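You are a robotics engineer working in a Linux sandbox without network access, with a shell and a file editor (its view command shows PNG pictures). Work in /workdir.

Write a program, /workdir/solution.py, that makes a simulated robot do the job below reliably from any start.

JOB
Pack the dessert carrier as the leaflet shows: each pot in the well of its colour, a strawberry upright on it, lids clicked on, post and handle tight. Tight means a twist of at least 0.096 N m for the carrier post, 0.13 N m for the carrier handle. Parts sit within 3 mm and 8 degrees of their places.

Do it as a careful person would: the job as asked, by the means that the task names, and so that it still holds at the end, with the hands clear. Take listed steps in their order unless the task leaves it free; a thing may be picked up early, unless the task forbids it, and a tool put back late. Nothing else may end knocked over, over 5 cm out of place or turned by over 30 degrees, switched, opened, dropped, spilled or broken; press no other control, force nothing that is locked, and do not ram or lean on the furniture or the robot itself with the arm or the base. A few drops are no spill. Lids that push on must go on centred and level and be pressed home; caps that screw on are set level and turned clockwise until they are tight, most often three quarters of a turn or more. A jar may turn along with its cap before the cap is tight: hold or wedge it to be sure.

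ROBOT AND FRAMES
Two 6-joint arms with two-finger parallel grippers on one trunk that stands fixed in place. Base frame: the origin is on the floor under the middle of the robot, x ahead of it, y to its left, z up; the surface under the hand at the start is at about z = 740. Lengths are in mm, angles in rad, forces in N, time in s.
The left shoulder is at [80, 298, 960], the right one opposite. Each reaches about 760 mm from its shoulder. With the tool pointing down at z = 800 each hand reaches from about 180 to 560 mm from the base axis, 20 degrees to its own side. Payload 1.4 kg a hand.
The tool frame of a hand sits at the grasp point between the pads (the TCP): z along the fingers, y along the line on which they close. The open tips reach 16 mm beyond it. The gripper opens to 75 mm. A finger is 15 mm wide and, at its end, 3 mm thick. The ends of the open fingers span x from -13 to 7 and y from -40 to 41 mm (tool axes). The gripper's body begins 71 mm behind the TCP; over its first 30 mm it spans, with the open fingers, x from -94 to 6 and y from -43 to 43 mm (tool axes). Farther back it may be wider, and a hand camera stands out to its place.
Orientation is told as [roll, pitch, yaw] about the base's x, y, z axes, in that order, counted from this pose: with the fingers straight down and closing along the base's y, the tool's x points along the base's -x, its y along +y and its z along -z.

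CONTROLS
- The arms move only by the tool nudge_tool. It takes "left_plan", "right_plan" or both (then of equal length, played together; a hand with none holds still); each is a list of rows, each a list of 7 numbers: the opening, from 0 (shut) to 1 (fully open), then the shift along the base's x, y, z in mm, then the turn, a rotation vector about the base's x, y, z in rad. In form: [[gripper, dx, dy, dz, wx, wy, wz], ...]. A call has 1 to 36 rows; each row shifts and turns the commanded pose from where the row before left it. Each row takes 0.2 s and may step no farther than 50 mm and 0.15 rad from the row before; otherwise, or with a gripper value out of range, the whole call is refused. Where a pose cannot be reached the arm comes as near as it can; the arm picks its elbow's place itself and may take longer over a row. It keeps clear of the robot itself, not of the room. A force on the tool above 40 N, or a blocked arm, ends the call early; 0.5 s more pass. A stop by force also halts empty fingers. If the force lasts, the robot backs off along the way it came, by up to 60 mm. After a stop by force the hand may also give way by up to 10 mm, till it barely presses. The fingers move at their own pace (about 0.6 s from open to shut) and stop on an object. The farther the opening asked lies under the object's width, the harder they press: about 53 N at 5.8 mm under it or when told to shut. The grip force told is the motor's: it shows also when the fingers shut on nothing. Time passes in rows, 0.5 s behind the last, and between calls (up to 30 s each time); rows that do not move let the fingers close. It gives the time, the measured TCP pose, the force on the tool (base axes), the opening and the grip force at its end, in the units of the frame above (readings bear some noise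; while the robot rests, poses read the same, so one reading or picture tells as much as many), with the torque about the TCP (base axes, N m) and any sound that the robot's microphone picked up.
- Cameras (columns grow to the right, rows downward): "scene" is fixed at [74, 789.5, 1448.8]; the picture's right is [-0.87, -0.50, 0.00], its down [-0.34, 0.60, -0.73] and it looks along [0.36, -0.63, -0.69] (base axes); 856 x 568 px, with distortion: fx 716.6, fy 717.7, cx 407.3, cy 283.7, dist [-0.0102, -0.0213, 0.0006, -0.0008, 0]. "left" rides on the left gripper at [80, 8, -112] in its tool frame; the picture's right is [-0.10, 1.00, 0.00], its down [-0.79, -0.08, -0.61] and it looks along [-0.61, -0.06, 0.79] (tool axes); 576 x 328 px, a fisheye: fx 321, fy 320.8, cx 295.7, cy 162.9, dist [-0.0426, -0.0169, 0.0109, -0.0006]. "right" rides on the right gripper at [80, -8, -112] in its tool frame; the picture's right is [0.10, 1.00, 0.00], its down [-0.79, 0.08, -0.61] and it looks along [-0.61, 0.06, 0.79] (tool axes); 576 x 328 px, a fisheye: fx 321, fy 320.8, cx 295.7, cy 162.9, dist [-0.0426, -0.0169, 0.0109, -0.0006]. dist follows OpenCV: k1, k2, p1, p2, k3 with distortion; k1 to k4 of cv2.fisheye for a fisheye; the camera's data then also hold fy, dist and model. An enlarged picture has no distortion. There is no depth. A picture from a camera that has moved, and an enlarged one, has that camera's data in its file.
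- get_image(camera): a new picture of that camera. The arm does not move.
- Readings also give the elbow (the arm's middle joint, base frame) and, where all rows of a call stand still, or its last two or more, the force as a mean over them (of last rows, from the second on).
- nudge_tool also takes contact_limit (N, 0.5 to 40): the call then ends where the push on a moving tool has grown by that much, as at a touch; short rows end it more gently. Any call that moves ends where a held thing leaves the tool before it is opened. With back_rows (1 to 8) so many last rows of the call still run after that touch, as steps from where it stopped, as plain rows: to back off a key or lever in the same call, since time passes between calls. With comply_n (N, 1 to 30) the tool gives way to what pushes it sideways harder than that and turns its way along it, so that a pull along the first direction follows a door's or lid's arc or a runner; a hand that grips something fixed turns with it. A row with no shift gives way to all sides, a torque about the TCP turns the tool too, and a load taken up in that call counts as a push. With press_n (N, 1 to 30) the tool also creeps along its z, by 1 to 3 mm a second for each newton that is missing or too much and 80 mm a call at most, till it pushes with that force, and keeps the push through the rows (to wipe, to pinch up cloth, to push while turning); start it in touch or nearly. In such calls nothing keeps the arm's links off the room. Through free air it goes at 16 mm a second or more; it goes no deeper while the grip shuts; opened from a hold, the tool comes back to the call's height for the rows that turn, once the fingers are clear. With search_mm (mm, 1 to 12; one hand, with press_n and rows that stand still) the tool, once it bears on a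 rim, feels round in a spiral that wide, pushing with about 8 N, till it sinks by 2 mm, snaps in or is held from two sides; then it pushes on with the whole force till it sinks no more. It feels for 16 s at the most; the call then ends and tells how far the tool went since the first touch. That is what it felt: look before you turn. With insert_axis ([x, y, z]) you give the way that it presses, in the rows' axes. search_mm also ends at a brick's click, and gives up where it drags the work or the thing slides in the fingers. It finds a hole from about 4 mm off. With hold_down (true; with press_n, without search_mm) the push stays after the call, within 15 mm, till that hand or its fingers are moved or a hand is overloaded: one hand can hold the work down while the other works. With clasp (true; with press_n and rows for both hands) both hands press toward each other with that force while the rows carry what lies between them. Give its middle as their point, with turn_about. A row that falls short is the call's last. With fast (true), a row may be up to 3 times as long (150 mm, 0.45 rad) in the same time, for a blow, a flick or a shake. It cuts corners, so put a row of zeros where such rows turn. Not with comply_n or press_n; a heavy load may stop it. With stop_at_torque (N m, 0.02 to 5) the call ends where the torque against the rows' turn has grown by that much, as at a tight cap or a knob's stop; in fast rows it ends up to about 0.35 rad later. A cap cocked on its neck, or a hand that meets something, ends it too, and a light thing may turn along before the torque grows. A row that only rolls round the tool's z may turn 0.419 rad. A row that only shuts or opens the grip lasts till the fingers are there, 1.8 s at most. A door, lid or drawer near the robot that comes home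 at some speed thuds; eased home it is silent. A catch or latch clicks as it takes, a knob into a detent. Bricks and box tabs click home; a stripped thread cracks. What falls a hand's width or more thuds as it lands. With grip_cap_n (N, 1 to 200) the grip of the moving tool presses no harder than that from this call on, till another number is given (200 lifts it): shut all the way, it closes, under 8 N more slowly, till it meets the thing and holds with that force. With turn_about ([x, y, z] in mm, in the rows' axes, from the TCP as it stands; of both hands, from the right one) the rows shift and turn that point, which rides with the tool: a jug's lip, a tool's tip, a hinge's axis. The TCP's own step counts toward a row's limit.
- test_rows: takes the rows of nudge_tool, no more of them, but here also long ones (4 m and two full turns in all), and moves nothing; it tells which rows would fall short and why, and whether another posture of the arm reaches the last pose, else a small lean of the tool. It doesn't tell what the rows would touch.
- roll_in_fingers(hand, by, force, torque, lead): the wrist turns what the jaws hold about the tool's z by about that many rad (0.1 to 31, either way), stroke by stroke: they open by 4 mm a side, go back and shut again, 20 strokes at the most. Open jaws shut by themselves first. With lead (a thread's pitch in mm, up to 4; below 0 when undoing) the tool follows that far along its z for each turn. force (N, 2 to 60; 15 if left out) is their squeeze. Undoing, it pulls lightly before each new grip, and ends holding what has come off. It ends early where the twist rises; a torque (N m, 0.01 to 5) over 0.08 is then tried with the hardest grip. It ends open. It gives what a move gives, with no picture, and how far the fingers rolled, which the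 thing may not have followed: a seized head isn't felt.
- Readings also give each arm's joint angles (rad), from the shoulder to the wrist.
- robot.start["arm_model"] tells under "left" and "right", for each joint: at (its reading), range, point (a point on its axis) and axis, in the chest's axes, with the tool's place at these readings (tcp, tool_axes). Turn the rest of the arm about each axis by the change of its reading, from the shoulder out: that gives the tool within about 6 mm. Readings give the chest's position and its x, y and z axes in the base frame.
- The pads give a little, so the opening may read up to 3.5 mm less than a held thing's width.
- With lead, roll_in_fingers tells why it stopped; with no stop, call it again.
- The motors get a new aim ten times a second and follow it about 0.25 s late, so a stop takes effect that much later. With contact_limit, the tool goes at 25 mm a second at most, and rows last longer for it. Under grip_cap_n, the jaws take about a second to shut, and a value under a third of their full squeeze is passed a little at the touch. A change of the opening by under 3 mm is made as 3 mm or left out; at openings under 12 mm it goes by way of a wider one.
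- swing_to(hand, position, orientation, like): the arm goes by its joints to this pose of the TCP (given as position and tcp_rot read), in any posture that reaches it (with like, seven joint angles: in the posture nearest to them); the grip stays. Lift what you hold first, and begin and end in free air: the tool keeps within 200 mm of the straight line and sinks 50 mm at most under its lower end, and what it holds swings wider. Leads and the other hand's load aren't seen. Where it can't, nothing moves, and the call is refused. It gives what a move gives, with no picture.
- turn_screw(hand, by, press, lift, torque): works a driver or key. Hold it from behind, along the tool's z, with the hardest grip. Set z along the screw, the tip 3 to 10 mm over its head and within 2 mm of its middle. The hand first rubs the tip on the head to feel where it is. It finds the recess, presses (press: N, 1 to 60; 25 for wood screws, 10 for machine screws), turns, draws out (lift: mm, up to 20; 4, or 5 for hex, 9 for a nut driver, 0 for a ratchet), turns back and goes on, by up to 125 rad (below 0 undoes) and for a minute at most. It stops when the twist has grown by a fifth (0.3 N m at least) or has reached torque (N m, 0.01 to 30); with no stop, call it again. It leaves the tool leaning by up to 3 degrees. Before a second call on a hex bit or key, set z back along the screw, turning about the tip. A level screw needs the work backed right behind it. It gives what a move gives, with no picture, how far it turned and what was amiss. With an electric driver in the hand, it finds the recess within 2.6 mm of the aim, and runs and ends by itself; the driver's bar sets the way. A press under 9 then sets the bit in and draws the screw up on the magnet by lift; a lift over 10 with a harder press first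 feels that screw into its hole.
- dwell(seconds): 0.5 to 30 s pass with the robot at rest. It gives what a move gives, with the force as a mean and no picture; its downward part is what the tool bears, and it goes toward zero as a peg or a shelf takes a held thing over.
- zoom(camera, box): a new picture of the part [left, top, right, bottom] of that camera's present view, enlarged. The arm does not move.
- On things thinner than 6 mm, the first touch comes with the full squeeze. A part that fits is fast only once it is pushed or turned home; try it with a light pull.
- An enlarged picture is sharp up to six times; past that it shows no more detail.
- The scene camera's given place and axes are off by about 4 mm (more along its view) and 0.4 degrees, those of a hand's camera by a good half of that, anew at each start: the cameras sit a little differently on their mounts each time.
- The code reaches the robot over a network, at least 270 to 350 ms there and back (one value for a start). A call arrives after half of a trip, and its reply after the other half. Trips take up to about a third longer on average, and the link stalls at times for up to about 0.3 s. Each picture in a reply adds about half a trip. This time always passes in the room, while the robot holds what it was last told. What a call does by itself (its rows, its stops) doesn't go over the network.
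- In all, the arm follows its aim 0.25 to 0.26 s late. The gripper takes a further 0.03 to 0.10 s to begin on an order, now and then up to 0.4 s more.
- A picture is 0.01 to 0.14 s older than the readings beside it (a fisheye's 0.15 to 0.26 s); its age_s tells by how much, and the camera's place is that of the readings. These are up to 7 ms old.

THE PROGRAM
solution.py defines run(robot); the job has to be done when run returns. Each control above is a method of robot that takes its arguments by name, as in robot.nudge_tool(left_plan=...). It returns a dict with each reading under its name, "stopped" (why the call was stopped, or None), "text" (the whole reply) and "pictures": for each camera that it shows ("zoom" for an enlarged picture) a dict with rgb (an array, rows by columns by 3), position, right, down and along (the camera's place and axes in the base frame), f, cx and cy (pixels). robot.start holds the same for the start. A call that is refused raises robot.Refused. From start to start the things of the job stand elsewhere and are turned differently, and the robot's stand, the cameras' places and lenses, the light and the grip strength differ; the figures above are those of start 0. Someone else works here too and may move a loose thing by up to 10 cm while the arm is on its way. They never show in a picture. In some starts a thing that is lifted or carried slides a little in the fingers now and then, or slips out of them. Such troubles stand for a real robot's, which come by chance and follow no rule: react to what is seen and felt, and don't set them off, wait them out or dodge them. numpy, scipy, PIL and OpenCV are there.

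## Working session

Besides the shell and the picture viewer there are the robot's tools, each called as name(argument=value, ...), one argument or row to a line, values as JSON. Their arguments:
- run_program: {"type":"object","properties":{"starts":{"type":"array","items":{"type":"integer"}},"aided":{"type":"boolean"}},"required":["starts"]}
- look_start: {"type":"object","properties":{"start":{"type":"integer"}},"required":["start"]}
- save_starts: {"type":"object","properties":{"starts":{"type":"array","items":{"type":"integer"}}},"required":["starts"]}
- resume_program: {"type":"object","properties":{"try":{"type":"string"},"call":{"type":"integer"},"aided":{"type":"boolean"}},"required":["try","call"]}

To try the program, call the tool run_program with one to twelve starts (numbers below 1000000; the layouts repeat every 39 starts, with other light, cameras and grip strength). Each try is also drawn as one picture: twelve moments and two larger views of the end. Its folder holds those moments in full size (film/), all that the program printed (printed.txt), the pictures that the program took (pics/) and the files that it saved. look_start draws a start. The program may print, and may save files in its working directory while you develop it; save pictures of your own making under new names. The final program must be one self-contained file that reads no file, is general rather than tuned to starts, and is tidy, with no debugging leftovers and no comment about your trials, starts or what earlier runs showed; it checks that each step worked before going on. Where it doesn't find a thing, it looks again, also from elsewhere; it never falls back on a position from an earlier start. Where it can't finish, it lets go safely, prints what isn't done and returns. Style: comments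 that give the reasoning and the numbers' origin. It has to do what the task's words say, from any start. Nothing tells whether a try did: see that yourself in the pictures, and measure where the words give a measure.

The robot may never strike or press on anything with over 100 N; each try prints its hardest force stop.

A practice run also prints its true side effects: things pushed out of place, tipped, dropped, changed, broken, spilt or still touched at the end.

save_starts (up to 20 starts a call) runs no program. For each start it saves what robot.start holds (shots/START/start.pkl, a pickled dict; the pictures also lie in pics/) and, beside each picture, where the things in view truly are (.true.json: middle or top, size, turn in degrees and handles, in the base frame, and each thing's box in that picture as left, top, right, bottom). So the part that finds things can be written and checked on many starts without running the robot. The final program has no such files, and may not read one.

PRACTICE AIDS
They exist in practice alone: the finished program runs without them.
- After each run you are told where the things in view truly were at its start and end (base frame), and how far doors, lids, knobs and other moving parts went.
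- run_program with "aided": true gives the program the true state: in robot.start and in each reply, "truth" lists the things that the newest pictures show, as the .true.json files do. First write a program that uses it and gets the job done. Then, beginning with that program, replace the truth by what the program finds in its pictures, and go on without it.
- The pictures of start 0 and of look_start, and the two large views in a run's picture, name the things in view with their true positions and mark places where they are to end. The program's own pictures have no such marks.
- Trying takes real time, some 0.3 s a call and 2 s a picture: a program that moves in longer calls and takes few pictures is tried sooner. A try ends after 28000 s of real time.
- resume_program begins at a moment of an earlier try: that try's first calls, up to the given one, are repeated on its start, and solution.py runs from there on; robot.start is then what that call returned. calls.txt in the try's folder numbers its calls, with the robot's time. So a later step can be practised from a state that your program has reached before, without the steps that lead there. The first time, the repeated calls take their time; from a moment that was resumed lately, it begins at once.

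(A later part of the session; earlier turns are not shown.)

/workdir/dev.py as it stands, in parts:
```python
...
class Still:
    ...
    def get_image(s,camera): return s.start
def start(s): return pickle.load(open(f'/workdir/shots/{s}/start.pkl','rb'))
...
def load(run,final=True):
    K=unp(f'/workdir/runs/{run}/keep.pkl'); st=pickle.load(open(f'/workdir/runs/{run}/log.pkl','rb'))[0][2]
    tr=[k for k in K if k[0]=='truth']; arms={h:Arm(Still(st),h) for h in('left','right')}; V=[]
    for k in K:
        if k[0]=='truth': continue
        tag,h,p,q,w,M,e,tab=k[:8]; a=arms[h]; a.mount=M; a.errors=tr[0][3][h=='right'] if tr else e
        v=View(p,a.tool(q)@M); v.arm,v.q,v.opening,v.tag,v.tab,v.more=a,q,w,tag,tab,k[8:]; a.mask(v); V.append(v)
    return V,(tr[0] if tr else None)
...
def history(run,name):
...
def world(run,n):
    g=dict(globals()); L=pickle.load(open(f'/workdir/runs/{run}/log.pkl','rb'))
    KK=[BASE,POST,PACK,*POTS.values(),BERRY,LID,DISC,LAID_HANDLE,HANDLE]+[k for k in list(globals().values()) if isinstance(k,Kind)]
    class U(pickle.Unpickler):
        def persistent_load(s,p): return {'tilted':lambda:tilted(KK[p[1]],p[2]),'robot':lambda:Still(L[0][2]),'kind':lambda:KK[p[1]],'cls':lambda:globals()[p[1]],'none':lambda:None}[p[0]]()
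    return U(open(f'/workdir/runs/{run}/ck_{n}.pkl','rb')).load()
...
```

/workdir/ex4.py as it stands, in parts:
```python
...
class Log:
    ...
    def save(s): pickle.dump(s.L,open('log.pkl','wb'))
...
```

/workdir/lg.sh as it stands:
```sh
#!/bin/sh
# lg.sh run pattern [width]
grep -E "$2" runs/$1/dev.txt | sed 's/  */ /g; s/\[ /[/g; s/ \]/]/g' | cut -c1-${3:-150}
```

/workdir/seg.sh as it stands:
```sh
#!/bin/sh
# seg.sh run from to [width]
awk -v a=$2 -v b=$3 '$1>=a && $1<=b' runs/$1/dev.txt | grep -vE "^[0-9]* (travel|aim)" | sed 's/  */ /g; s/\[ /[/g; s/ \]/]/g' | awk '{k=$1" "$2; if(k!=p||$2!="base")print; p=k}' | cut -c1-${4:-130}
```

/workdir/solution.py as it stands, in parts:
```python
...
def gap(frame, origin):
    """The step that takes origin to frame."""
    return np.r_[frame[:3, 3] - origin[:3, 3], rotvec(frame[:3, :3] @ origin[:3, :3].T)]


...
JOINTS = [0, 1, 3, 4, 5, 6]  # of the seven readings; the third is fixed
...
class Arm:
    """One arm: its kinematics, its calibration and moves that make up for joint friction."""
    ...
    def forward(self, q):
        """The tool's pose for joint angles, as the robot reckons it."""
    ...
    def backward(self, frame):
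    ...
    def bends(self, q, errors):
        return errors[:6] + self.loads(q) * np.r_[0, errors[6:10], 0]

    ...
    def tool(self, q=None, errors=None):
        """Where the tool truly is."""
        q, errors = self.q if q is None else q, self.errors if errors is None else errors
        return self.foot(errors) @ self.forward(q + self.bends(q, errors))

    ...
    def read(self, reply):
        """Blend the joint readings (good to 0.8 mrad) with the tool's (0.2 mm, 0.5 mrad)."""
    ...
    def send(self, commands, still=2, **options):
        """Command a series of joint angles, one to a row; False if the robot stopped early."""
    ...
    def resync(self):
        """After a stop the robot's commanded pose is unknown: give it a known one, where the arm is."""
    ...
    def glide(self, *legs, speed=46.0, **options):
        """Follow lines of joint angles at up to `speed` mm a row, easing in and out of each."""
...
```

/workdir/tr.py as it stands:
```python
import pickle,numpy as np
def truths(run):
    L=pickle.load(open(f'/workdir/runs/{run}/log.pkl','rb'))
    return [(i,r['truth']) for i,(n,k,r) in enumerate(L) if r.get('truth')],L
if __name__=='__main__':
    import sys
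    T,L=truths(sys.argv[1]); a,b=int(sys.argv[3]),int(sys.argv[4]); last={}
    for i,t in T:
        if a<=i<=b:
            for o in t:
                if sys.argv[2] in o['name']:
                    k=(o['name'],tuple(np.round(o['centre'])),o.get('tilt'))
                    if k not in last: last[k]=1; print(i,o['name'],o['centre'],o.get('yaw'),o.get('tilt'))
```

resume_program(
  try="031_start208",
  call=785,
  aided=true,
)

```text
start 208: the program ran to its end; ended at 1746 s after 4 calls; force stops 0; side effects: none; picture: runs/033_start208/film.png
truly, at the start (base frame, mm): carrier base middle [493.0, 71.0, 754.0], turned -86.0 degrees; strawberry fluff pot middle [394.0, 274.0, 770.0], turned -129.0 degrees; small strawberry middle [339.0, 132.0, 755.0], turned -58.0 degrees; lemon fluff pot middle [407.0, 396.0, 770.0], turned -103.0 degrees; small strawberry middle [274.0, 118.0, 755.0], turned -78.0 degrees; chocolate fluff pot middle [635.0, 265.0, 770.0], turned 24.0 degrees; small strawberry middle [329.0, 539.0, 755.0], turned 136.0 degrees; blueberry fluff pot middle [534.0, 384.0, 770.0], turned 10.0 degrees; small strawberry middle [360.0, -1.0, 755.0], turned -167.0 degrees; cool pack middle [487.0, 253.0, 774.0], turned 144.0 degrees; keeper disc middle [550.0, -178.0, 749.0], turned -98.0 degrees; dome lid middle [347.0, -93.0, 759.0], turned -78.0 degrees; dome lid middle [281.0, -189.0, 759.0], turned -37.0 degrees; dome lid middle [272.0, 40.0, 759.0], turned 38.0 degrees; dome lid middle [403.0, -200.0, 759.0], turned 101.0 degrees; carrier post middle [365.0, -373.0, 808.0], turned -79.0 degrees
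truly, at the end (base frame, mm): carrier base middle [406.0, 61.0, 754.0], turned -87.0 degrees; strawberry fluff pot middle [356.0, 105.0, 785.0], turned -165.0 degrees; small strawberry middle [362.0, 11.0, 822.0], turned 59.0 degrees; lemon fluff pot middle [362.0, 11.0, 785.0], turned -80.0 degrees; small strawberry middle [453.0, 110.0, 822.0], turned -54.0 degrees; chocolate fluff pot middle [456.0, 17.0, 785.0], turned -32.0 degrees; small strawberry middle [357.0, 105.0, 822.0], turned 55.0 degrees; blueberry fluff pot middle [451.0, 111.0, 785.0], turned -126.0 degrees; small strawberry middle [459.0, 17.0, 822.0], turned -86.0 degrees; cool pack middle [406.0, 61.0, 789.0], turned 117.0 degrees; keeper disc middle [406.0, 61.0, 855.0], turned -64.0 degrees; dome lid middle [356.0, 105.0, 826.0], turned -64.0 degrees; dome lid middle [451.0, 111.0, 826.0], turned -74.0 degrees; dome lid middle [456.0, 17.0, 826.0], turned 1.0 degrees; dome lid middle [362.0, 11.0, 826.0], turned 122.0 degrees; carrier handle middle [406.0, 61.0, 890.0], turned 116.0 degrees
every row is in reach
t: 1740.5
left_position: [260.7, 398.9, 1018.1]
left_tcp_rot: [-0.033, 0.071, 0.515]
left_force: [1.4, 0.5, 0.2]
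left_mean force: [1.24, 0.5, 0.6]
left_torque: [0.02, 0.01, -0.01]
left_width: 31.6
left_gripper_force: 0.1
left_joint angles: [-0.489, 0.052, 0.0, 1.635, 1.524, 1.536, 0.026]
left_elbow: [90.1, 316.1, 1224.0]
right_position: [452.3, 63.0, 984.0]
right_tcp_rot: [-0.276, -0.593, 2.196]
right_force: [-4.1, -2.4, -2.7]
right_mean force: [-3.86, -2.14, -2.12]
right_torque: [0.2, -0.25, -0.01]
right_width: 42.3
right_gripper_force: 0.0
right_joint angles: [0.649, 0.871, 0.0, 0.613, 1.314, 1.012, -1.361]
right_elbow: [237.0, -166.0, 1129.9]
right joints allow a turn about the tool's z of: [0.175, -0.524]
chest position: [0.1, -0.2, 960.0]
chest axes: [[1.0, 0.0, 0.0], [0.0, 1.0, 0.0], [0.0, 0.0, 1.0]]
[0.649, 0.871, 0.0, 0.613, 1.314, 1.011, -1.363] [452.3, 63.2, 984.0]
[0.703, 0.86, 0.0, 0.791, 1.276, 1.007, -1.306] [413.2, 69.3, 937.7] t: 1746.1
left_position: [260.3, 398.9, 1017.9]
left_tcp_rot: [-0.033, 0.071, 0.515]
left_force: [1.5, 0.5, -0.2]
left_mean force: [1.21, 0.23, 0.31]
left_torque: [0.03, -0.01, -0.04]
left_width: 31.6
```

```bash
cd /workdir && cp sol_031.py solution.py; ls runs/033_start208/film | head -20; python3 - <<'E'
import pickle,numpy as np
L=pickle.load(open('/workdir/runs/031_start208/log.pkl','rb'))
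for i in (479,480,481,769,770,785,786,788,790):
    r=L[i][2]; print(i,L[i][0],{k:v for k,v in r.items() if k.startswith('right') and ('allow' in k or 'torque' in k or 'angles' in k)}, [k for k in r if not k.startswith(('left','right','chest'))])
E
```

```text
00_0s.png
01_58s.png
02_107s.png
03_198s.png
04_281s.png
05_435s.png
06_605s.png
07_878s.png
08_1027s.png
09_1264s.png
10_1476s.png
11_1746s.png
479 get_image {} ['stopped', 'taken', 'truth']
480 nudge_tool {'right_torque': [0.18, -0.22, -0.01], 'right_joint angles': [0.665, 0.853, 0.0, 0.595, 1.328, 1.3, -1.126], "right joints allow a turn about the tool's z of": [0.175, -0.873]} ['stopped', 't', 'truth']
481 nudge_tool {'right_torque': [-0.04, 0.0, 0.0], 'right_joint angles': [-0.522, -0.059, 0.0, 1.723, 1.401, 1.55, -0.017], "right joints allow a turn about the tool's z of": [2.269, -2.094]} ['stopped', 't', 'truth']
769 nudge_tool {'right_torque': [0.02, 0.0, 0.05], 'right_joint angles': [0.855, 0.719, 0.0, 0.922, 1.115, 1.78, 0.81], "right joints allow a turn about the tool's z of": [1.222, -2.967]} ['stopped', 't', 'truth']
770 nudge_tool {'right_torque': [0.01, 0.0, 0.01], 'right_joint angles': [-0.529, -0.051, 0.0, 1.728, 1.396, 1.545, -0.03], "right joints allow a turn about the tool's z of": [2.269, -2.094]} ['stopped', 't', 'truth']
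785 nudge_tool {'right_torque': [0.03, -0.04, -0.03], 'right_joint angles': [-0.529, -0.052, 0.0, 1.733, 1.396, 1.545, -0.03]} ['stopped', 't', 'truth']
786 nudge_tool {'right_torque': [0.17, -0.24, -0.02], 'right_joint angles': [0.651, 0.864, 0.0, 0.632, 1.323, 1.012, -1.356], "right joints allow a turn about the tool's z of": [0.175, -0.524]} ['stopped', 't', 'truth']
788 nudge_tool {'right_torque': [-0.04, -0.02, -0.02], 'right_joint angles': [0.703, 0.857, 0.0, 0.801, 1.269, 1.007, -1.302], "right joints allow a turn about the tool's z of": [0.698, -0.698]} ['stopped', 't', 'truth']
790 nudge_tool {'right_torque': [-0.01, 0.02, -0.01], 'right_joint angles': [0.742, 0.857, 0.0, 0.867, 1.182, 1.021, -1.258], "right joints allow a turn about the tool's z of": [0.873, -0.698]} ['stopped', 't', 'truth']
```

View /workdir/runs/033_start208/film/11_1746s.png

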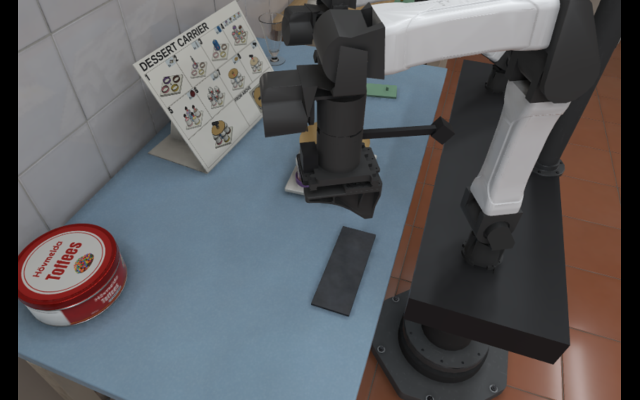

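```bash
cd /workdir && python3 - <<'E'
import numpy as np
np.set_printoptions(linewidth=200,suppress=True,precision=2)
A=np.load('qq.npy'); q,d=A[:,:6],A[:,6:]
m=(q[:,3]>1.27)&(abs(q[:,5])>0.5)&(abs(d[:,0])<0.04)&(abs(d[:,5])<0.06)
B=A[m]; B=B[np.argsort(B[:,5])]
tot=B[:,7]+B[:,8]+B[:,9]
print(len(B))
for lo,hi in [(-2.1,-1.5),(-1.5,-1.25),(-1.25,-1),(-1,-.75),(-.75,-.5),(.5,.8),(.8,1.1),(1.1,1.4),(1.4,2.1)]:
    k=(B[:,5]>=lo)&(B[:,5]<hi); 
    if k.any():
        C=B[k]; o=np.argsort(-C[:,3])[:3]; print(lo,hi,k.sum(),'top pitch',[tuple(np.r_[C[i,2:6],tot[k][i]].round(2)) for i in o].__repr__().replace('np.float64','').replace('(','').replace(')',''))
print(np.c_[B[tot>0.06][:,:6],B[tot>0.06][:,7:10]])
E
```

```text
2945
-2.1 -1.5 88 top pitch [0.81, 1.52, 1.36, -1.69, 0.02, 0.82, 1.52, 1.34, -1.68, 0.02, 1.07, 1.5, 1.28, -1.67, -0.04]
-1.5 -1.25 341 top pitch [1.85, 1.53, 1.61, -1.28, 0.0, 0.6, 1.52, 1.43, -1.25, -0.03, 1.86, 1.52, 1.53, -1.3, 0.0]
-1.25 -1 291 top pitch [0.54, 1.55, 1.43, -1.25, -0.03, 0.54, 1.55, 1.43, -1.25, -0.05, 0.57, 1.54, 1.43, -1.25, 0.01]
-1 -0.75 765 top pitch [0.48, 1.54, 1.46, -0.75, -0.02, 0.95, 1.53, 1.36, -0.96, -0.02, 0.88, 1.53, 1.39, -1.0, 0.01]
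-0.75 -0.5 18 top pitch [0.47, 1.53, 1.46, -0.75, 0.0, 0.8, 1.49, 1.47, -0.6, -0.03, 0.55, 1.44, 1.46, -0.75, -0.03]
0.5 0.8 4 top pitch [0.6, 1.41, 1.65, 0.61, 0.01, 0.63, 1.35, 1.67, 0.54, 0.02, 0.63, 1.31, 1.78, 0.61, 0.02]
0.8 1.1 566 top pitch [0.92, 1.54, 1.7, 1.0, 0.01, 0.92, 1.53, 1.7, 0.99, 0.01, 0.92, 1.53, 1.7, 0.99, 0.01]
1.1 1.4 481 top pitch [1.8, 1.53, 1.54, 1.14, 0.0, 1.8, 1.53, 1.54, 1.13, 0.0, 1.8, 1.53, 1.54, 1.13, 0.0]
1.4 2.1 391 top pitch [0.98, 1.52, 1.71, 1.5, 0.01, 0.64, 1.52, 1.66, 1.7, 0.02, 1.03, 1.51, 1.71, 1.56, 0.01]
[[ 0.62  0.73  0.82  1.44  1.46 -1.56  0.02 -0.01  0.07]
 [ 0.64  0.87  0.63  1.32  1.01 -1.36 -0.07  0.12  0.07]
 [ 0.65  1.23  0.4   1.32  0.97 -1.31 -0.01  0.01  0.07]
 [ 0.51  0.82  0.67  1.43  1.15 -1.26  0.02 -0.01  0.05]
 [ 0.51  0.81  0.68  1.43  1.15 -1.25  0.02 -0.02  0.05]
 [ 0.67  0.86  0.59  1.33  1.3  -1.13 -0.02  0.01  0.13]
 [-0.11  0.61  0.87  1.52  1.78  0.98  0.02 -0.02  0.08]
 [-0.11  0.61  0.88  1.52  1.78  0.98  0.02 -0.04  0.09]
 [ 0.86  0.99  0.61  1.36  1.79  1.5   0.03 -0.03  0.1 ]
 [ 0.77  1.02  0.57  1.46  1.81  1.59  0.01  0.01  0.05]
 [ 0.9   0.99  0.86  1.3   1.77  1.7   0.04 -0.    0.02]
 [ 0.9   0.98  0.86  1.3   1.77  1.71  0.04  0.    0.02]]
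```

```bash
cd /workdir && cat > ex13.py <<'E'

def run(robot):
    import pickle
    np.set_printoptions(linewidth=200,suppress=True,precision=2)
    L=pickle.load(open('/workdir/runs/031_start208/log.pkl','rb')); rows=L[786][1]['right_plan']
    R=np.load('/workdir/rows786.npy'); a=Arm(type('S',(),dict(start=L[0][2])),'right')
    for i,j in ((0,8),(8,11),(11,12),(12,13),(13,14),(14,15),(15,17),(17,19),(19,20),(20,21),(21,23)):
        r=robot.nudge_tool(right_plan=rows[i:j]); q=np.array(r['right_joint angles'])[JOINTS]
        print(j,((R[j-1]-q)*1e3).round(),q,a.forward(R[j-1])[:3,3]-r['right_position'],r['text'][:r['text'].index('t:')])
E
python3 - <<'E'
exec(open('/workdir/dev.py').read())
a,H=history('031_start208','right')
np.save('/workdir/rows786.npy',[h for h in H if h[0]==786][0][1])
E
cat src/*.py ex13.py | grep -v '# DEV' > solution.py; python3 -c "import ast;ast.parse(open('solution.py').read())" && echo ok
```

```text
ok
```

resume_program(
  try="031_start208",
  call=785,
  aided=true,
)

```text
start 208: the program ran to its end; ended at 1749 s after 11 calls; force stops 0; side effects: none; picture: runs/034_start208/film.png
truly, at the start (base frame, mm): carrier base middle [493.0, 71.0, 754.0], turned -86.0 degrees; strawberry fluff pot middle [394.0, 274.0, 770.0], turned -129.0 degrees; small strawberry middle [339.0, 132.0, 755.0], turned -58.0 degrees; lemon fluff pot middle [407.0, 396.0, 770.0], turned -103.0 degrees; small strawberry middle [274.0, 118.0, 755.0], turned -78.0 degrees; chocolate fluff pot middle [635.0, 265.0, 770.0], turned 24.0 degrees; small strawberry middle [329.0, 539.0, 755.0], turned 136.0 degrees; blueberry fluff pot middle [534.0, 384.0, 770.0], turned 10.0 degrees; small strawberry middle [360.0,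 -1.0, 755.0], turned -167.0 degrees; cool pack middle [487.0, 253.0, 774.0], turned 144.0 degrees; keeper disc middle [550.0, -178.0, 749.0], turned -98.0 degrees; dome lid middle [347.0, -93.0, 759.0], turned -78.0 degrees; dome lid middle [281.0, -189.0, 759.0], turned -37.0 degrees; dome lid middle [272.0, 40.0, 759.0], turned 38.0 degrees; dome lid middle [403.0, -200.0, 759.0], turned 101.0 degrees; carrier post middle [365.0, -373.0, 808.0], turned -79.0 degrees
truly, at the end (base frame, mm): carrier base middle [406.0, 61.0, 754.0], turned -87.0 degrees; strawberry fluff pot middle [356.0, 105.0, 785.0], turned -165.0 degrees; lemon fluff pot middle [362.0, 11.0, 785.0], turned -80.0 degrees; chocolate fluff pot middle [456.0, 17.0, 785.0], turned -32.0 degrees; small strawberry middle [357.0, 105.0, 822.0], turned 55.0 degrees; blueberry fluff pot middle [451.0, 111.0, 785.0], turned -126.0 degrees; small strawberry middle [459.0, 17.0, 822.0], turned -86.0 degrees; keeper disc middle [406.0, 61.0, 855.0], turned -64.0 degrees; dome lid middle [356.0, 105.0, 826.0], turned -64.0 degrees; dome lid middle [451.0, 111.0, 826.0], turned -74.0 degrees; dome lid middle [456.0, 17.0, 826.0], turned 1.0 degrees; dome lid middle [362.0, 11.0, 826.0], turned 122.0 degrees; carrier handle middle [406.0, 61.0, 890.0], turned 116.0 degrees; fruit slate middle [294.0, 325.0, 743.0], turned -90.0 degrees; leaflet middle [776.0, -54.0, 873.0], turned -96.0 degrees
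8 [  8. -25.  13. -18.   7. -18.] [-0.15  0.26  1.39  1.29  1.45 -0.46] [1.03 0.9  4.67] 
11 [  6. -31.  31. -28.  -1. -14.] [ 0.03  0.39  1.23  1.28  1.38 -0.66] [-0.67  2.    4.47] 
12 [  5. -39.  43. -26.  -2. -10.] [ 0.09  0.44  1.17  1.27  1.35 -0.72] [-4.07  1.9   3.87] 
13 [  6. -35.  41. -23.  -4.  -9.] [ 0.14  0.47  1.13  1.26  1.32 -0.79] [-4.17  2.6   3.07] 
14 [  5. -44.  60. -30.  -6.  -2.] [ 0.2   0.52  1.06  1.3   1.29 -0.86] [-6.17  1.2   2.27] 
15 [  5. -39.  55. -32. -12.  -6.] [ 0.26  0.56  1.02  1.31  1.25 -0.92] [-4.97  3.1   2.07] 
17 [  3. -43.  66. -32. -15.  -7.] [ 0.38  0.65  0.91  1.33  1.18 -1.04] [-6.57  1.3   1.97] 
19 [  4. -56.  93. -38. -15.  11.] [ 0.5   0.75  0.78  1.37  1.1  -1.19] [-10.17  -1.     1.07] 
20 [  7. -58.  97.  -1. -22.   7.] [ 0.56  0.79  0.73  1.35  1.07 -1.25] [-19.37  -3.5    0.67] 
21 [  6. -73. 121.  45. -22.   6.] [ 0.61  0.84  0.66  1.33  1.04 -1.31] [-30.87 -13.3   -1.33] 
23 [  8. -74. 140.  85. -19.  13.] [ 0.65  0.87  0.61  1.31  1.01 -1.36] [-39.47 -21.2   -9.03]
```

```bash
cd /workdir && cat > ex13.py <<'E'

def run(robot):
    import pickle
    np.set_printoptions(linewidth=200,suppress=True,precision=2)
    L=pickle.load(open('/workdir/runs/031_start208/log.pkl','rb'))
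    a=Arm(type('S',(),dict(start=L[0][2])),'right'); a.robot=robot
    a.read(robot.start); a.q=a.motors=np.array(robot.start['right_joint angles'])[JOINTS]; a.opening=42; a.resync()
    home=np.array([0.0,0.3,1.3,1.2,1.5,0.0])
    for q in ([.66,.8,.75,1.4,.99,-1.34],[.66,.8,.75,1.4,.99,0],[.66,.8,.75,1.4,1.5,-1.34],[.1,.8,.75,1.4,.99,-1.34],[.66,.6,.95,1.4,.99,-1.34],[.66,.8,.75,1.25,.99,-1.34],[.67,.84,.6,1.46,1.3,-1.13]):
        a.resync(); a.glide(np.linspace(a.q,home,30)); a.resync(); a.glide(np.linspace(a.q,q,30))
        print(q,((a.command-a.q)*1e3).round(),gap(a.forward(a.command),a.forward(a.q))[:3].round(),a.force,a.reply['text'][:a.reply['text'].index('t:')])
E
cat src/*.py ex13.py | grep -v '# DEV' > solution.py; python3 -c "import ast;ast.parse(open('solution.py').read())" && echo ok
```

```text
ok
```

resume_program(
  try="031_start208",
  call=785,
  aided=true,
)

```text
start 208: the program ran to its end; ended at 1812 s after 29 calls; force stops 0; side effects: none; picture: runs/035_start208/film.png
truly, at the start (base frame, mm): carrier base middle [493.0, 71.0, 754.0], turned -86.0 degrees; strawberry fluff pot middle [394.0, 274.0, 770.0], turned -129.0 degrees; small strawberry middle [339.0, 132.0, 755.0], turned -58.0 degrees; lemon fluff pot middle [407.0, 396.0, 770.0], turned -103.0 degrees; small strawberry middle [274.0, 118.0, 755.0], turned -78.0 degrees; chocolate fluff pot middle [635.0, 265.0, 770.0], turned 24.0 degrees; small strawberry middle [329.0, 539.0, 755.0], turned 136.0 degrees; blueberry fluff pot middle [534.0, 384.0, 770.0], turned 10.0 degrees; small strawberry middle [360.0, -1.0, 755.0], turned -167.0 degrees; cool pack middle [487.0, 253.0, 774.0], turned 144.0 degrees; keeper disc middle [550.0,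 -178.0, 749.0], turned -98.0 degrees; dome lid middle [347.0, -93.0, 759.0], turned -78.0 degrees; dome lid middle [281.0, -189.0, 759.0], turned -37.0 degrees; dome lid middle [272.0, 40.0, 759.0], turned 38.0 degrees; dome lid middle [403.0, -200.0, 759.0], turned 101.0 degrees; carrier post middle [365.0, -373.0, 808.0], turned -79.0 degrees
truly, at the end (base frame, mm): carrier base middle [406.0, 61.0, 754.0], turned -87.0 degrees; strawberry fluff pot middle [356.0, 105.0, 785.0], turned -165.0 degrees; lemon fluff pot middle [362.0, 11.0, 785.0], turned -80.0 degrees; chocolate fluff pot middle [456.0, 17.0, 785.0], turned -32.0 degrees; small strawberry middle [357.0, 105.0, 822.0], turned 55.0 degrees; blueberry fluff pot middle [451.0, 111.0, 785.0], turned -126.0 degrees; small strawberry middle [459.0, 17.0, 822.0], turned -86.0 degrees; keeper disc middle [406.0, 61.0, 855.0], turned -64.0 degrees; dome lid middle [356.0, 105.0, 826.0], turned -64.0 degrees; dome lid middle [451.0, 111.0, 826.0], turned -74.0 degrees; dome lid middle [456.0, 17.0, 826.0], turned 1.0 degrees; dome lid middle [362.0, 11.0, 826.0], turned 122.0 degrees; carrier handle middle [406.0, 61.0, 890.0], turned 116.0 degrees; fruit slate middle [294.0, 325.0, 743.0], turned -90.0 degrees; leaflet middle [776.0, -54.0, 873.0], turned -96.0 degrees; drying board middle [434.0, -360.0, 750.0], turned -79.0 degrees
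[0.66, 0.8, 0.75, 1.4, 0.99, -1.34] [  8.  29. -26.  56. -17. -10.] [-11.  -0.  -7.] [-3.13 -1.67 -1.71] 
[0.66, 0.8, 0.75, 1.4, 0.99, 0] [  6.  13.   1.  64. -18.  -7.] [-14.  -5.  -5.] [-2.84 -1.58 -1.61] 
[0.66, 0.8, 0.75, 1.4, 1.5, -1.34] [ 9. 13. -3. 39.  6. -9.] [-8. -2. -7.] [ 0.02 -0.54  0.21] 
[0.1, 0.8, 0.75, 1.4, 0.99, -1.34] [  8.  27. -19.  53. -21. -10.] [-10.   6.  -8.] [-3.89 -0.17 -1.57] 
[0.66, 0.6, 0.95, 1.4, 0.99, -1.34] [  9.  29. -28.  17. -15.  -8.] [-2.  6. -4.] [-2.17 -1.5  -1.21] 
[0.66, 0.8, 0.75, 1.25, 0.99, -1.34] [  9.  21.  -8.   7. -18. -10.] [-5.  6. -7.] [-2.64 -1.9  -0.99] 
[0.67, 0.84, 0.6, 1.46, 1.3, -1.13] [  7.  12. -15. 142. -12. -13.] [-27. -15.  -9.] [-1.38 -1.39 -1.14]
```

```bash
cd /workdir && cp sol_031.py solution.py; python3 - <<'E'
import numpy as np
np.set_printoptions(linewidth=200,suppress=True,precision=2)
A=np.load('qq.npy'); q,d=A[:,:6],A[:,6:]
m=(q[:,3]+d[:,3]>1.3)&(q[:,2]<0.8)&(abs(d[:,0])<0.04)&(abs(d[:,5])<0.06)
B=A[m]; B=B[np.argsort(B[:,2])]
seen=set()
for b in B:
    k=tuple((b[1:4]*14).round())+(round(b[9]*25),)
    if k in seen: continue
    seen.add(k); print(b[1:5],(b[7:10]*1e3).round(),end=' | ' if len(seen)%3 else '\n')
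E
```

```text
[1.33 0.27 1.38 2.01] [-16.  68. -23.] | [1.32 0.3  1.37 2.01] [-19. -17.  -0.] | [1.24 0.33 1.37 2.01] [-29.   8.  -8.]
[1.24 0.33 1.37 2.01] [-32.  73. -35.] | [1.17 0.33 1.45 2.03] [-18. -45.  34.] | [1.24 0.39 1.33 2.01] [-58.  43. -18.]
[1.23 0.4  1.32 0.97] [-6. 13. 69.] | [1.27 0.41 1.31 2.01] [  33. -125.   60.] | [1.24 0.43 1.32 2.01] [-26. -15.  -5.]
[1.23 0.43 1.33 0.97] [  2. -27.  57.] | [1.17 0.45 1.31 2.02] [-28.   5.   3.] | [1.21 0.47 1.31 0.97] [ 22. -19.  23.]
[1.19 0.47 1.53 1.46] [-39.  84. -43.] | [1.23 0.48 1.54 1.46] [-27.  22. -11.] | [1.23 0.49 1.53 1.46] [-18.  11.  -2.]
[1.18 0.49 1.52 1.46] [-12. -10.  10.] | [0.97 0.53 1.18 0.99] [-106.   36.  257.] | [0.87 0.54 1.45 1.57] [ 7. 16. 17.]
[1.18 0.54 1.55 1.43] [-23.  10. -12.] | [0.98 0.55 1.39 1.55] [24.  0. 18.] | [1.17 0.55 1.44 1.46] [-67.  67. -25.]
[1.   0.55 1.05 1.  ] [-116.    1.  272.] | [1.19 0.57 1.54 1.43] [  1.  39. -26.] | [1.04 0.57 1.52 2.  ] [ 19. -10.   6.]
[1.02 0.57 1.46 1.81] [10.  8. 46.] | [0.91 0.58 1.33 1.34] [ 25. -18.  13.] | [1.06 0.58 1.53 1.43] [-30.  52. -25.]
[0.93 0.59 1.46 1.08] [ 34. -40.  29.] | [0.86 0.59 1.33 1.3 ] [-21.   6. 134.] | [0.9  0.6  1.42 1.06] [10.  3. 10.]
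[1.17 0.6  1.52 1.43] [-20. -21.   8.] | [0.9  0.61 1.4  1.49] [ 22. -21.  11.] | [1.16 0.61 1.41 1.46] [-17.  80. -41.]
[0.99 0.61 1.36 1.79] [ 31. -30. 102.] | [0.94 0.62 1.47 1.09] [ -6. -31.  32.] | [0.89 0.62 1.38 1.58] [ 25. -20.  18.]
[0.82 0.62 1.35 1.53] [11.  6. 36.] | [1.06 0.63 1.51 1.43] [-31.  59. -29.] | [1.16 0.63 1.52 1.43] [-15. -10.  16.]
[0.87 0.63 1.32 1.01] [-66. 123.  72.] | [0.89 0.63 1.31 1.78] [ 5. 19. -2.] | [0.88 0.63 1.35 1.67] [ 31. -39.  29.]
[1.11 0.63 1.3  1.84] [ 19. -25.  23.] | [1.01 0.64 1.34 1.75] [-32.  -9.   5.] | [0.88 0.64 1.44 2.12] [ 20. -11.   1.]
[0.99 0.64 1.52 1.66] [ 24. -19.  11.] | [0.95 0.65 1.2  1.  ] [-104.   20.  240.] | [0.86 0.65 1.47 1.75] [-38.  -3.   1.]
[0.79 0.65 1.43 1.63] [ 19. -10.  14.] | [0.8  0.65 1.43 1.57] [ 39. -48.  25.] | [0.97 0.66 1.4  1.78] [ 22. -15.  14.]
[1.13 0.67 1.5  1.43] [ -7. -26.  26.] | [0.86 0.68 1.29 1.03] [ 28. -36.  33.] | [0.9  0.68 1.5  1.08] [-25. -12.   6.]
[0.81 0.68 1.43 1.15] [ 24. -16.  52.] | [1.01 0.68 1.38 1.46] [-26.  84. -29.] | [0.79 0.68 1.42 1.55] [ 18. -10.   6.]
[0.89 0.68 1.43 1.2 ] [-35.  24. -16.] | [0.86 0.69 1.36 1.92] [-17. -41.  33.] | [0.91 0.69 1.3  1.58] [ 25. -23.  18.]
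[0.85 0.69 1.32 0.92] [ 19. -10.  13.] | [1.12 0.69 1.48 1.43] [-16.  -6. -11.] | [0.86 0.7  1.43 0.99] [-20. -28.  25.]
[0.97 0.7  1.31 1.79] [ 23. -26.  22.] | [0.96 0.71 1.34 1.32] [ 8. 14. -5.] | [0.85 0.71 1.38 2.03] [-36.   5.  18.]
[0.8  0.71 1.47 1.96] [13.  3. 10.] | [0.99 0.71 1.39 1.47] [-12.  16.   3.] | [0.95 0.71 1.38 1.99] [ 22. -16.   5.]
[0.9  0.71 1.45 1.82] [ 26. -21.   8.] | [1.05 0.72 1.44 1.43] [-27.  51. -18.] | [0.73 0.73 1.4  1.56] [ 6. 18. -8.]
[1.05 0.73 1.35 1.46] [17. -8.  4.] | [0.74 0.73 1.34 1.58] [ 26. -25.  17.] | [0.82 0.74 1.32 0.89] [ 29. -41.  14.]
[0.74 0.74 1.47 2.06] [ 20. -11.   2.] | [0.83 0.75 1.37 0.99] [ 27. -25.  15.] | [0.84 0.75 1.42 2.05] [ 25. -23.   9.]
[0.72 0.75 1.49 2.1 ] [17. -8.  7.] | [0.73 0.75 1.46 2.05] [ 30. -25.  16.] | [1.   0.75 1.34 1.46] [-25.  53. -19.]
[1.05 0.76 1.44 1.43] [-27.  -7.   3.] | [1.05 0.76 1.42 1.44] [-29.  50. -22.] | [0.81 0.76 1.48 1.58] [-46.   8.   7.]
[0.76 0.76 1.37 1.54] [-34.  11.   7.] | [0.96 0.76 1.33 1.53] [ 22. -23.  18.] | [0.82 0.76 1.41 2.19] [17. -7.  5.]
[0.72 0.76 1.38 1.56] [ 18. -11.   7.] | [0.81 0.77 1.3  0.89] [ 25. -40.  18.] | [0.96 0.77 1.3  1.58] [18. -5.  9.]
[0.99 0.79 1.32 1.34] [-48.  34. -20.] | [1.03 0.79 1.4  1.34] [15. -2.  3.] | [0.8  0.79 1.29 0.9 ] [ 24. -37.  21.]
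[0.79 0.79 1.42 1.54] [-14. -56.  35.] | [0.92 0.79 1.32 1.92] [-30. -17.  12.] | [1.04 0.8  1.36 1.44] [-68.  54. -21.]
[0.78 0.8  1.33 1.04] [ 21. -12.  23.] | [0.94 0.8  1.39 1.47] [-25. -30.  21.] | [0.75 0.8  1.48 1.41] [18. -6. 45.]
```

```bash
cd /workdir && cat > ex13.py <<'E'

def run(robot):
    import pickle
    np.set_printoptions(linewidth=200,suppress=True,precision=2)
    L=pickle.load(open('/workdir/runs/031_start208/log.pkl','rb'))
    a=Arm(type('S',(),dict(start=L[0][2])),'right'); a.robot=robot
    a.read(robot.start); a.q=a.motors=np.array(robot.start['right_joint angles'])[JOINTS]; a.opening=42; a.resync()
    home=np.array([0.0,0.3,1.3,1.2,1.5,0.0])
    for sh,el in ((.84,.6),(.5,.6),(1.0,.6),(.6,.9)):
        a.resync(); a.glide(np.linspace(a.q,[.3,sh,el,1.1,1.57,0],30)); out=[]
        for p in (1.2,1.3,1.36,1.42,1.48,1.4,1.3):
            a.send(np.linspace(a.command,[.3,sh,el,p,1.57,0],4)[1:]); out.append(f"{p}:{((a.command-a.q)[1:4]*1e3).round().astype(int)}")
            if p==1.48 and sh==.84: robot.get_image(camera='scene'); print(a.reply['right_torque'],a.force,a.reply['right_joint angles'])
        print(sh,el,*out)
E
cat src/*.py ex13.py | grep -v '# DEV' > solution.py; python3 -c "import ast;ast.parse(open('solution.py').read())" && echo ok
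```

```text
ok
```

resume_program(
  try="031_start208",
  call=785,
  aided=true,
)

```text
start 208: the program ran to its end; ended at 1806 s after 38 calls; force stops 0; side effects: none; picture: runs/036_start208/film.png
truly, at the start (base frame, mm): carrier base middle [493.0, 71.0, 754.0], turned -86.0 degrees; strawberry fluff pot middle [394.0, 274.0, 770.0], turned -129.0 degrees; small strawberry middle [339.0, 132.0, 755.0], turned -58.0 degrees; lemon fluff pot middle [407.0, 396.0, 770.0], turned -103.0 degrees; small strawberry middle [274.0, 118.0, 755.0], turned -78.0 degrees; chocolate fluff pot middle [635.0, 265.0, 770.0], turned 24.0 degrees; small strawberry middle [329.0, 539.0, 755.0], turned 136.0 degrees; blueberry fluff pot middle [534.0, 384.0, 770.0], turned 10.0 degrees; small strawberry middle [360.0, -1.0, 755.0], turned -167.0 degrees; cool pack middle [487.0, 253.0, 774.0], turned 144.0 degrees; keeper disc middle [550.0, -178.0, 749.0], turned -98.0 degrees; dome lid middle [347.0, -93.0, 759.0], turned -78.0 degrees; dome lid middle [281.0, -189.0, 759.0], turned -37.0 degrees; dome lid middle [272.0, 40.0, 759.0], turned 38.0 degrees; dome lid middle [403.0, -200.0, 759.0], turned 101.0 degrees; carrier post middle [365.0, -373.0, 808.0], turned -79.0 degrees
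truly, at the end (base frame, mm): carrier base middle [406.0, 61.0, 754.0], turned -87.0 degrees; strawberry fluff pot middle [356.0, 105.0, 785.0], turned -165.0 degrees; small strawberry middle [362.0, 11.0, 822.0], turned 59.0 degrees; lemon fluff pot middle [362.0, 11.0, 785.0], turned -80.0 degrees; chocolate fluff pot middle [456.0, 17.0, 785.0], turned -32.0 degrees; small strawberry middle [357.0, 105.0, 822.0], turned 55.0 degrees; blueberry fluff pot middle [451.0, 111.0, 785.0], turned -126.0 degrees; small strawberry middle [459.0, 17.0, 822.0], turned -86.0 degrees; cool pack middle [406.0, 61.0, 789.0], turned 117.0 degrees; keeper disc middle [406.0, 61.0, 855.0], turned -64.0 degrees; dome lid middle [356.0, 105.0, 826.0], turned -64.0 degrees; dome lid middle [451.0, 111.0, 826.0], turned -74.0 degrees; dome lid middle [456.0, 17.0, 826.0], turned 1.0 degrees; dome lid middle [362.0, 11.0, 826.0], turned 122.0 degrees; carrier handle middle [406.0, 61.0, 890.0], turned 116.0 degrees; fruit slate middle [294.0, 325.0, 743.0], turned -90.0 degrees
[0.12, -0.3, 0.01] [-1.92 -0.65 -2.11] [0.302, 0.846, 0.0, 0.597, 1.319, 1.569, 0.005]
0.84 0.6 1.2:[-14   8  11] 1.3:[ -9 -14  15] 1.36:[-9 24 51] 1.42:[-13  -3  97] 1.48:[ -6   3 163] 1.4:[-12  -3  81] 1.3:[-2  5 -4]
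0.5 0.6 1.2:[10 -7 26] 1.3:[11 -8 22] 1.36:[ 8  1 18] 1.42:[ 6 10 38] 1.48:[ 4 -7 95] 1.4:[ 1  0 13] 1.3:[ -1  -6 -13]
1.0 0.6 1.2:[-22   0  19] 1.3:[-7 -9 23] 1.36:[-20 -19  56] 1.42:[ -8 -22 124] 1.48:[ -7 -24 182] 1.4:[ -4   2 108] 1.3:[ 3 -2 21]
0.6 0.9 1.2:[-4 -2 11] 1.3:[-5 -1 22] 1.36:[-5 -4 19] 1.42:[-5 -5 13] 1.48:[-5 -4 67] 1.4:[-4 -6 -8] 1.3:[ -2  -8 -21]
```

```bash
cd /workdir && cp sol_031.py solution.py; ls runs/031_start208/ck_* | tail -3; cat > t_d3.py <<'E'
exec(open('dev.py').read())
W=world('031_start208',738); a=W.arms[1]
np.set_printoptions(precision=3)
print(a.errors, W.arms[0].errors,sep='\n')
for q in ([.3,.846,.597,1.319,1.57,0],[.3,.496,.607,1.385,1.57,0],[.3,1.007,.624,1.298,1.57,0],[.3,.605,.904,1.413,1.57,0],[.66,.78,.78,1.344,1.0,-1.34],[.66,.86,.613,1.314,1.01,-1.36]):
    q=np.array(q); print(q, a.bends(q,a.errors), a.backward(a.tool(q)))
E
python3 t_d3.py
```

```text
runs/031_start208/ck_679.pkl
runs/031_start208/ck_738.pkl
runs/031_start208/ck_898.pkl
[-0.013  0.03   0.01   0.074  0.02  -0.013 -0.    -0.004  0.033  0.001  9.213  5.763 -0.8   -0.004 -0.01  -0.001]
[  0.003  -0.005  -0.012  -0.046   0.044  -0.006   0.001  -0.      0.002  -0.003 -17.512  -5.641   0.595   0.001  -0.012  -0.   ]
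[0.3   0.846 0.597 1.319 1.57  0.   ] [-0.013  0.025 -0.013  0.094  0.02  -0.013] [ 0.294  1.042  0.24   1.577  1.598 -0.007]
[0.3   0.496 0.607 1.385 1.57  0.   ] [-0.013  0.027 -0.011  0.106  0.02  -0.013] [ 0.299  0.621  0.411  1.569  1.602 -0.006]
[0.3   1.007 0.624 1.298 1.57  0.   ] [-0.013  0.025 -0.013  0.085  0.02  -0.013] [ 0.293  1.213  0.24   1.565  1.597 -0.007]
[0.3   0.605 0.904 1.413 1.57  0.   ] [-0.013  0.026 -0.013  0.086  0.02  -0.013] [ 0.296  0.688  0.784  1.541  1.597 -0.004]
[ 0.66   0.78   0.78   1.344  1.    -1.34 ] [-0.013  0.026 -0.013  0.086  0.019 -0.013] [ 0.647  0.889  0.607  1.5    1.028 -1.353]
[ 0.66   0.86   0.613  1.314  1.01  -1.36 ] [-0.013  0.025 -0.013  0.091  0.019 -0.013] [ 0.647  1.067  0.24   1.579  1.038 -1.375]
```

```bash
cd /workdir && ./lg.sh 031_start212 'STOPPED|TROUBLE|SHORT' 160; ./seg.sh 031_start212 850 875 150 | head -30
```

```text
155 STOPPED nudge_tool stopped in row 13 (right hand): the torque grew by the amount asked; the commanded pose is now the measured one
261 STOPPED nudge_tool stopped in row 27 (right hand): the torque grew by the amount asked; the commanded pose is now the measured one
274 STOPPED nudge_tool stopped in row 3 (right hand): the torque grew by the amount asked; the commanded pose is now the measured one
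450 TROUBLE the brown pot does not go all the way down
458 TROUBLE the brown pot does not go all the way down
516 TROUBLE the brown pot does not go all the way down
618 TROUBLE the strawberry is not well in its place
867 TROUBLE the left arm can't go that way
915 TROUBLE the strawberry is not well in its place
1188 STOPPED nudge_tool stopped in row 1 (right hand): the force on the tool passed its limit at 40 N (the readings are from after the stop); the commanded pose
1440 STOPPED nudge_tool stopped in row 18 (left hand): the torque grew by the amount asked; the commanded pose is now the measured one
1457 STOPPED nudge_tool stopped in row 13 (left hand): the torque grew by the amount asked; the commanded pose is now the measured one
857 base 0.5 119 [-0.17 -0.23 1.64 -0.09 0.33 0.05] [0.52 0.34 0.38 0.28 0.26 0.29]
857 centre 0.63 19 [3.74 -3.16 -0.] [3.51 -3.11 -0.66]
866 base 0.55 135 [0.42 0.41 1.81 -0.14 0.26 0.02] [0.41 0.29 0.32 0.25 0.23 0.23]
866 centre 0.6 18 [0.91 -4.29 -0.02] [1.52 -3.74 -0.74]
867 TROUBLE the left arm can't go that way
868 put 0.4 10
870 held strawberry 0.9 27 [-0.41 0.08 0.85 -0.03 -0.52 0.02] 0
870 base 0.8 214 [1.06 0.26 0.72 -0.23 0.3 0.16] [0.48 0.39 0.39 0.19 0.2 0.2]
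875 dip [0. 0.] [1.95 -1.39 0.57 -0.11 0.24 0.05] [-2.32 2.83 1.97]
```

```bash
cd /workdir && ./seg.sh 031_start212 1165 1200 150 | head -30; echo; ./seg.sh 031_start212 430 470 150; python3 tr.py 031_start212 chocolate 420 540 | cut -c1-100
```

```text
1167 grip handle 21.2 36.9 0.9 [-1.09 0.33 0.65 1.14 0.87 0.14]
1171 uses [[6.07 6.45 100. 100. 3.43 2.41 1.98 1.8 1.78 1.78 1.79 1.8]
1171 place handle 2.6 1 [336. -148.]
1173 held handle 1.0 28 [-2.38 0.33 -0.34 -0.01 -0.24 0.09] 0
1177 dip [0. 0.] [1.5 0.14 1.52 -1.71 -1.16 -0.1] [0.09 -1.77 8.27]
1180 plan handle [337.5 -147.86 740.] 2.4 1 0.4 0
1183 hover handle [-0.2 2.49 0.2 0. -0. -0.11]
1185 near 1.0 41 [-0.05 0.21 -0.22 0. -0.01 0.01]
1188 STOPPED nudge_tool stopped in row 1 (right hand): the force on the tool passed its limit at 40 N (the readings are from after the stop); the comm
1190 grip handle 19.2 34.5 0.4 [-0.61 0.44 -0.03 -0.21 0.27 0.1]
1191 put 2.2 2
1193 held handle 0.92 23 [-0.91 -0.03 0.29 -0.01 -0.46 -0.01] 0
1193 base 0.67 171 [-0.55 -2.01 2.53 -0.01 -0.21 0.57] [0.36 0.66 0.51 0.28 0.25 0.24]
1200 dip [0. 0.] [-0. -0.08 4.35 -1.01 0.88 0.06] [-1.08 -1.16 2.75]

430 dip [0. 0.] [0.3 -0.45 9.77 -0.16 -0.08 0.05] [-0.41 -0.6 4.7]
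432 held brown pot 0.36 17 [-0.12 -0. 0.03 0. -0.08 -0.] 0
434 dip [1.73 1.] [0.61 -0.29 9.84 -0.15 -0.09 0.01] [-1.58 -1.51 4.75]
436 held brown pot 0.38 18 [-0.14 0. 0.03 0.01 -0.09 -0.] 0
438 dip [0. 2.] [-0.62 2.52 11.61 0.62 0.17 0.08] [-1.53 -1.45 4.91]
440 held brown pot 0.38 18 [-0.09 0.01 -0. 0.02 -0.05 -0.01] 0
441 dip [-1.73 1.] [-0.66 2.34 11.23 0.56 0.2 0.06] [-0.64 -1.03 5.09]
443 held brown pot 0.38 18 [-0.04 0.01 0.04 0.01 -0.07 -0.] 0
445 dip [-1.73 -1.] [0.09 -0.06 9.61 -0.08 0.02 0.08] [-0.03 -1.07 3.68]
447 held brown pot 0.38 18 [-0.09 -0. 0.06 0.01 -0.09 -0.] 0
449 dip [-0. -2.] [0.9 -2.36 4.81 -0.72 -0.11 0.08] [-0.62 -0.1 4.33]
450 lower [0.84 -2.11 4.68 -0.66 -0.09 0.12] [0.14 -0.03 6.67]
450 TROUBLE the brown pot does not go all the way down
451 put -0.3 0
453 held brown pot 0.34 16 [-0.18 0.01 -0.2 0.01 0.12 -0.01] 0
453 base 0.66 117 [-0.19 0.95 1.55 0.1 -0. -0.05] [0.37 0.51 0.37 0.25 0.26 0.3]
457 dip [0. 0.] [-0.62 -2.21 4.17 -0.87 0.43 0.06] [-0.66 -1.13 3.35]
458 lower [-0.59 -1.09 3.21 -0.56 0.39 0.03] [0.19 -0.19 6.54]
458 TROUBLE the brown pot does not go all the way down
459 place brown pot 0.7 1 [352. -140.]
461 held brown pot 0.54 26 [0.79 -0.01 -1.02 0. 2.45 -0.] 0
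464 dip [0. 0.] [6.4 3.51 6.11 0.56 -1.04 0.02] [-0.88 -0.6 6.73]
420 chocolate fluff pot [471.0, -306.0, 770.0] 120.0 0
421 chocolate fluff pot [471.0, -305.0, 770.0] 120.0 0
423 chocolate fluff pot [470.0, -305.0, 802.0] 120.0 1
424 chocolate fluff pot [457.0, -77.0, 807.0] -124.0 0
426 chocolate fluff pot [453.0, -66.0, 809.0] -124.0 8
427 chocolate fluff pot [451.0, -66.0, 797.0] -124.0 8
428 chocolate fluff pot [456.0, -63.0, 796.0] -124.0 8
429 chocolate fluff pot [453.0, -65.0, 796.0] -124.0 8
430 chocolate fluff pot [453.0, -65.0, 793.0] -124.0 8
431 chocolate fluff pot [454.0, -65.0, 794.0] -124.0 8
433 chocolate fluff pot [454.0, -64.0, 794.0] -124.0 8
435 chocolate fluff pot [454.0, -64.0, 796.0] -124.0 8
437 chocolate fluff pot [453.0, -62.0, 797.0] -124.0 9
438 chocolate fluff pot [452.0, -63.0, 794.0] -124.0 9
439 chocolate fluff pot [452.0, -63.0, 795.0] -124.0 9
442 chocolate fluff pot [453.0, -63.0, 794.0] -124.0 9
444 chocolate fluff pot [453.0, -65.0, 794.0] -124.0 9
445 chocolate fluff pot [453.0, -65.0, 793.0] -124.0 9
446 chocolate fluff pot [455.0, -65.0, 797.0] -124.0 9
448 chocolate fluff pot [456.0, -66.0, 796.0] -124.0 8
449 chocolate fluff pot [454.0, -67.0, 788.0] -124.0 8
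450 chocolate fluff pot [454.0, -67.0, 788.0] -124.0 7
451 chocolate fluff pot [411.0, -91.0, 935.0] -124.0 7
452 chocolate fluff pot [458.0, -85.0, 808.0] -134.0 8
454 chocolate fluff pot [450.0, -63.0, 808.0] -134.0 8
455 chocolate fluff pot [451.0, -64.0, 796.0] -134.0 8
456 chocolate fluff pot [454.0, -63.0, 796.0] -134.0 8
457 chocolate fluff pot [453.0, -67.0, 788.0] -134.0 7
458 chocolate fluff pot [453.0, -66.0, 787.0] -134.0 5
459 chocolate fluff pot [438.0, -75.0, 934.0] -134.0 5
460 chocolate fluff pot [350.0, -146.0, 788.0] 148.0 5
462 chocolate fluff pot [349.0, -145.0, 773.0] 148.0 7
463 chocolate fluff pot [356.0, -141.0, 775.0] 148.0 9
464 chocolate fluff pot [356.0, -141.0, 773.0] 148.0 7
466 chocolate fluff pot [359.0, -139.0, 770.0] 148.0 0
509 chocolate fluff pot [358.0, -139.0, 803.0] 148.0 0
510 chocolate fluff pot [456.0, -75.0, 809.0] -106.0 2
511 chocolate fluff pot [456.0, -75.0, 808.0] -106.0 2
512 chocolate fluff pot [455.0, -68.0, 810.0] -106.0 3
513 chocolate fluff pot [453.0, -68.0, 796.0] -106.0 3
514 chocolate fluff pot [456.0, -66.0, 796.0] -106.0 3
515 chocolate fluff pot [453.0, -66.0, 786.0] -106.0 3
517 chocolate fluff pot [411.0, -91.0, 937.0] -106.0 3
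518 chocolate fluff pot [249.0, -405.0, 997.0] 107.0 9
519 chocolate fluff pot [248.0, -405.0, 997.0] 107.0 9
525 chocolate fluff pot [247.0, -405.0, 997.0] 107.0 9
529 chocolate fluff pot [247.0, -405.0, 997.0] 107.0 10
534 chocolate fluff pot [250.0, -295.0, 997.0] 61.0 9
536 chocolate fluff pot [203.0, -434.0, 997.0] 92.0 9
537 chocolate fluff pot [203.0, -434.0, 998.0] 92.0 9
538 chocolate fluff pot [363.0, -430.0, 995.0] 113.0 3
540 chocolate fluff pot [393.0, -251.0, 996.0] 144.0 3
```

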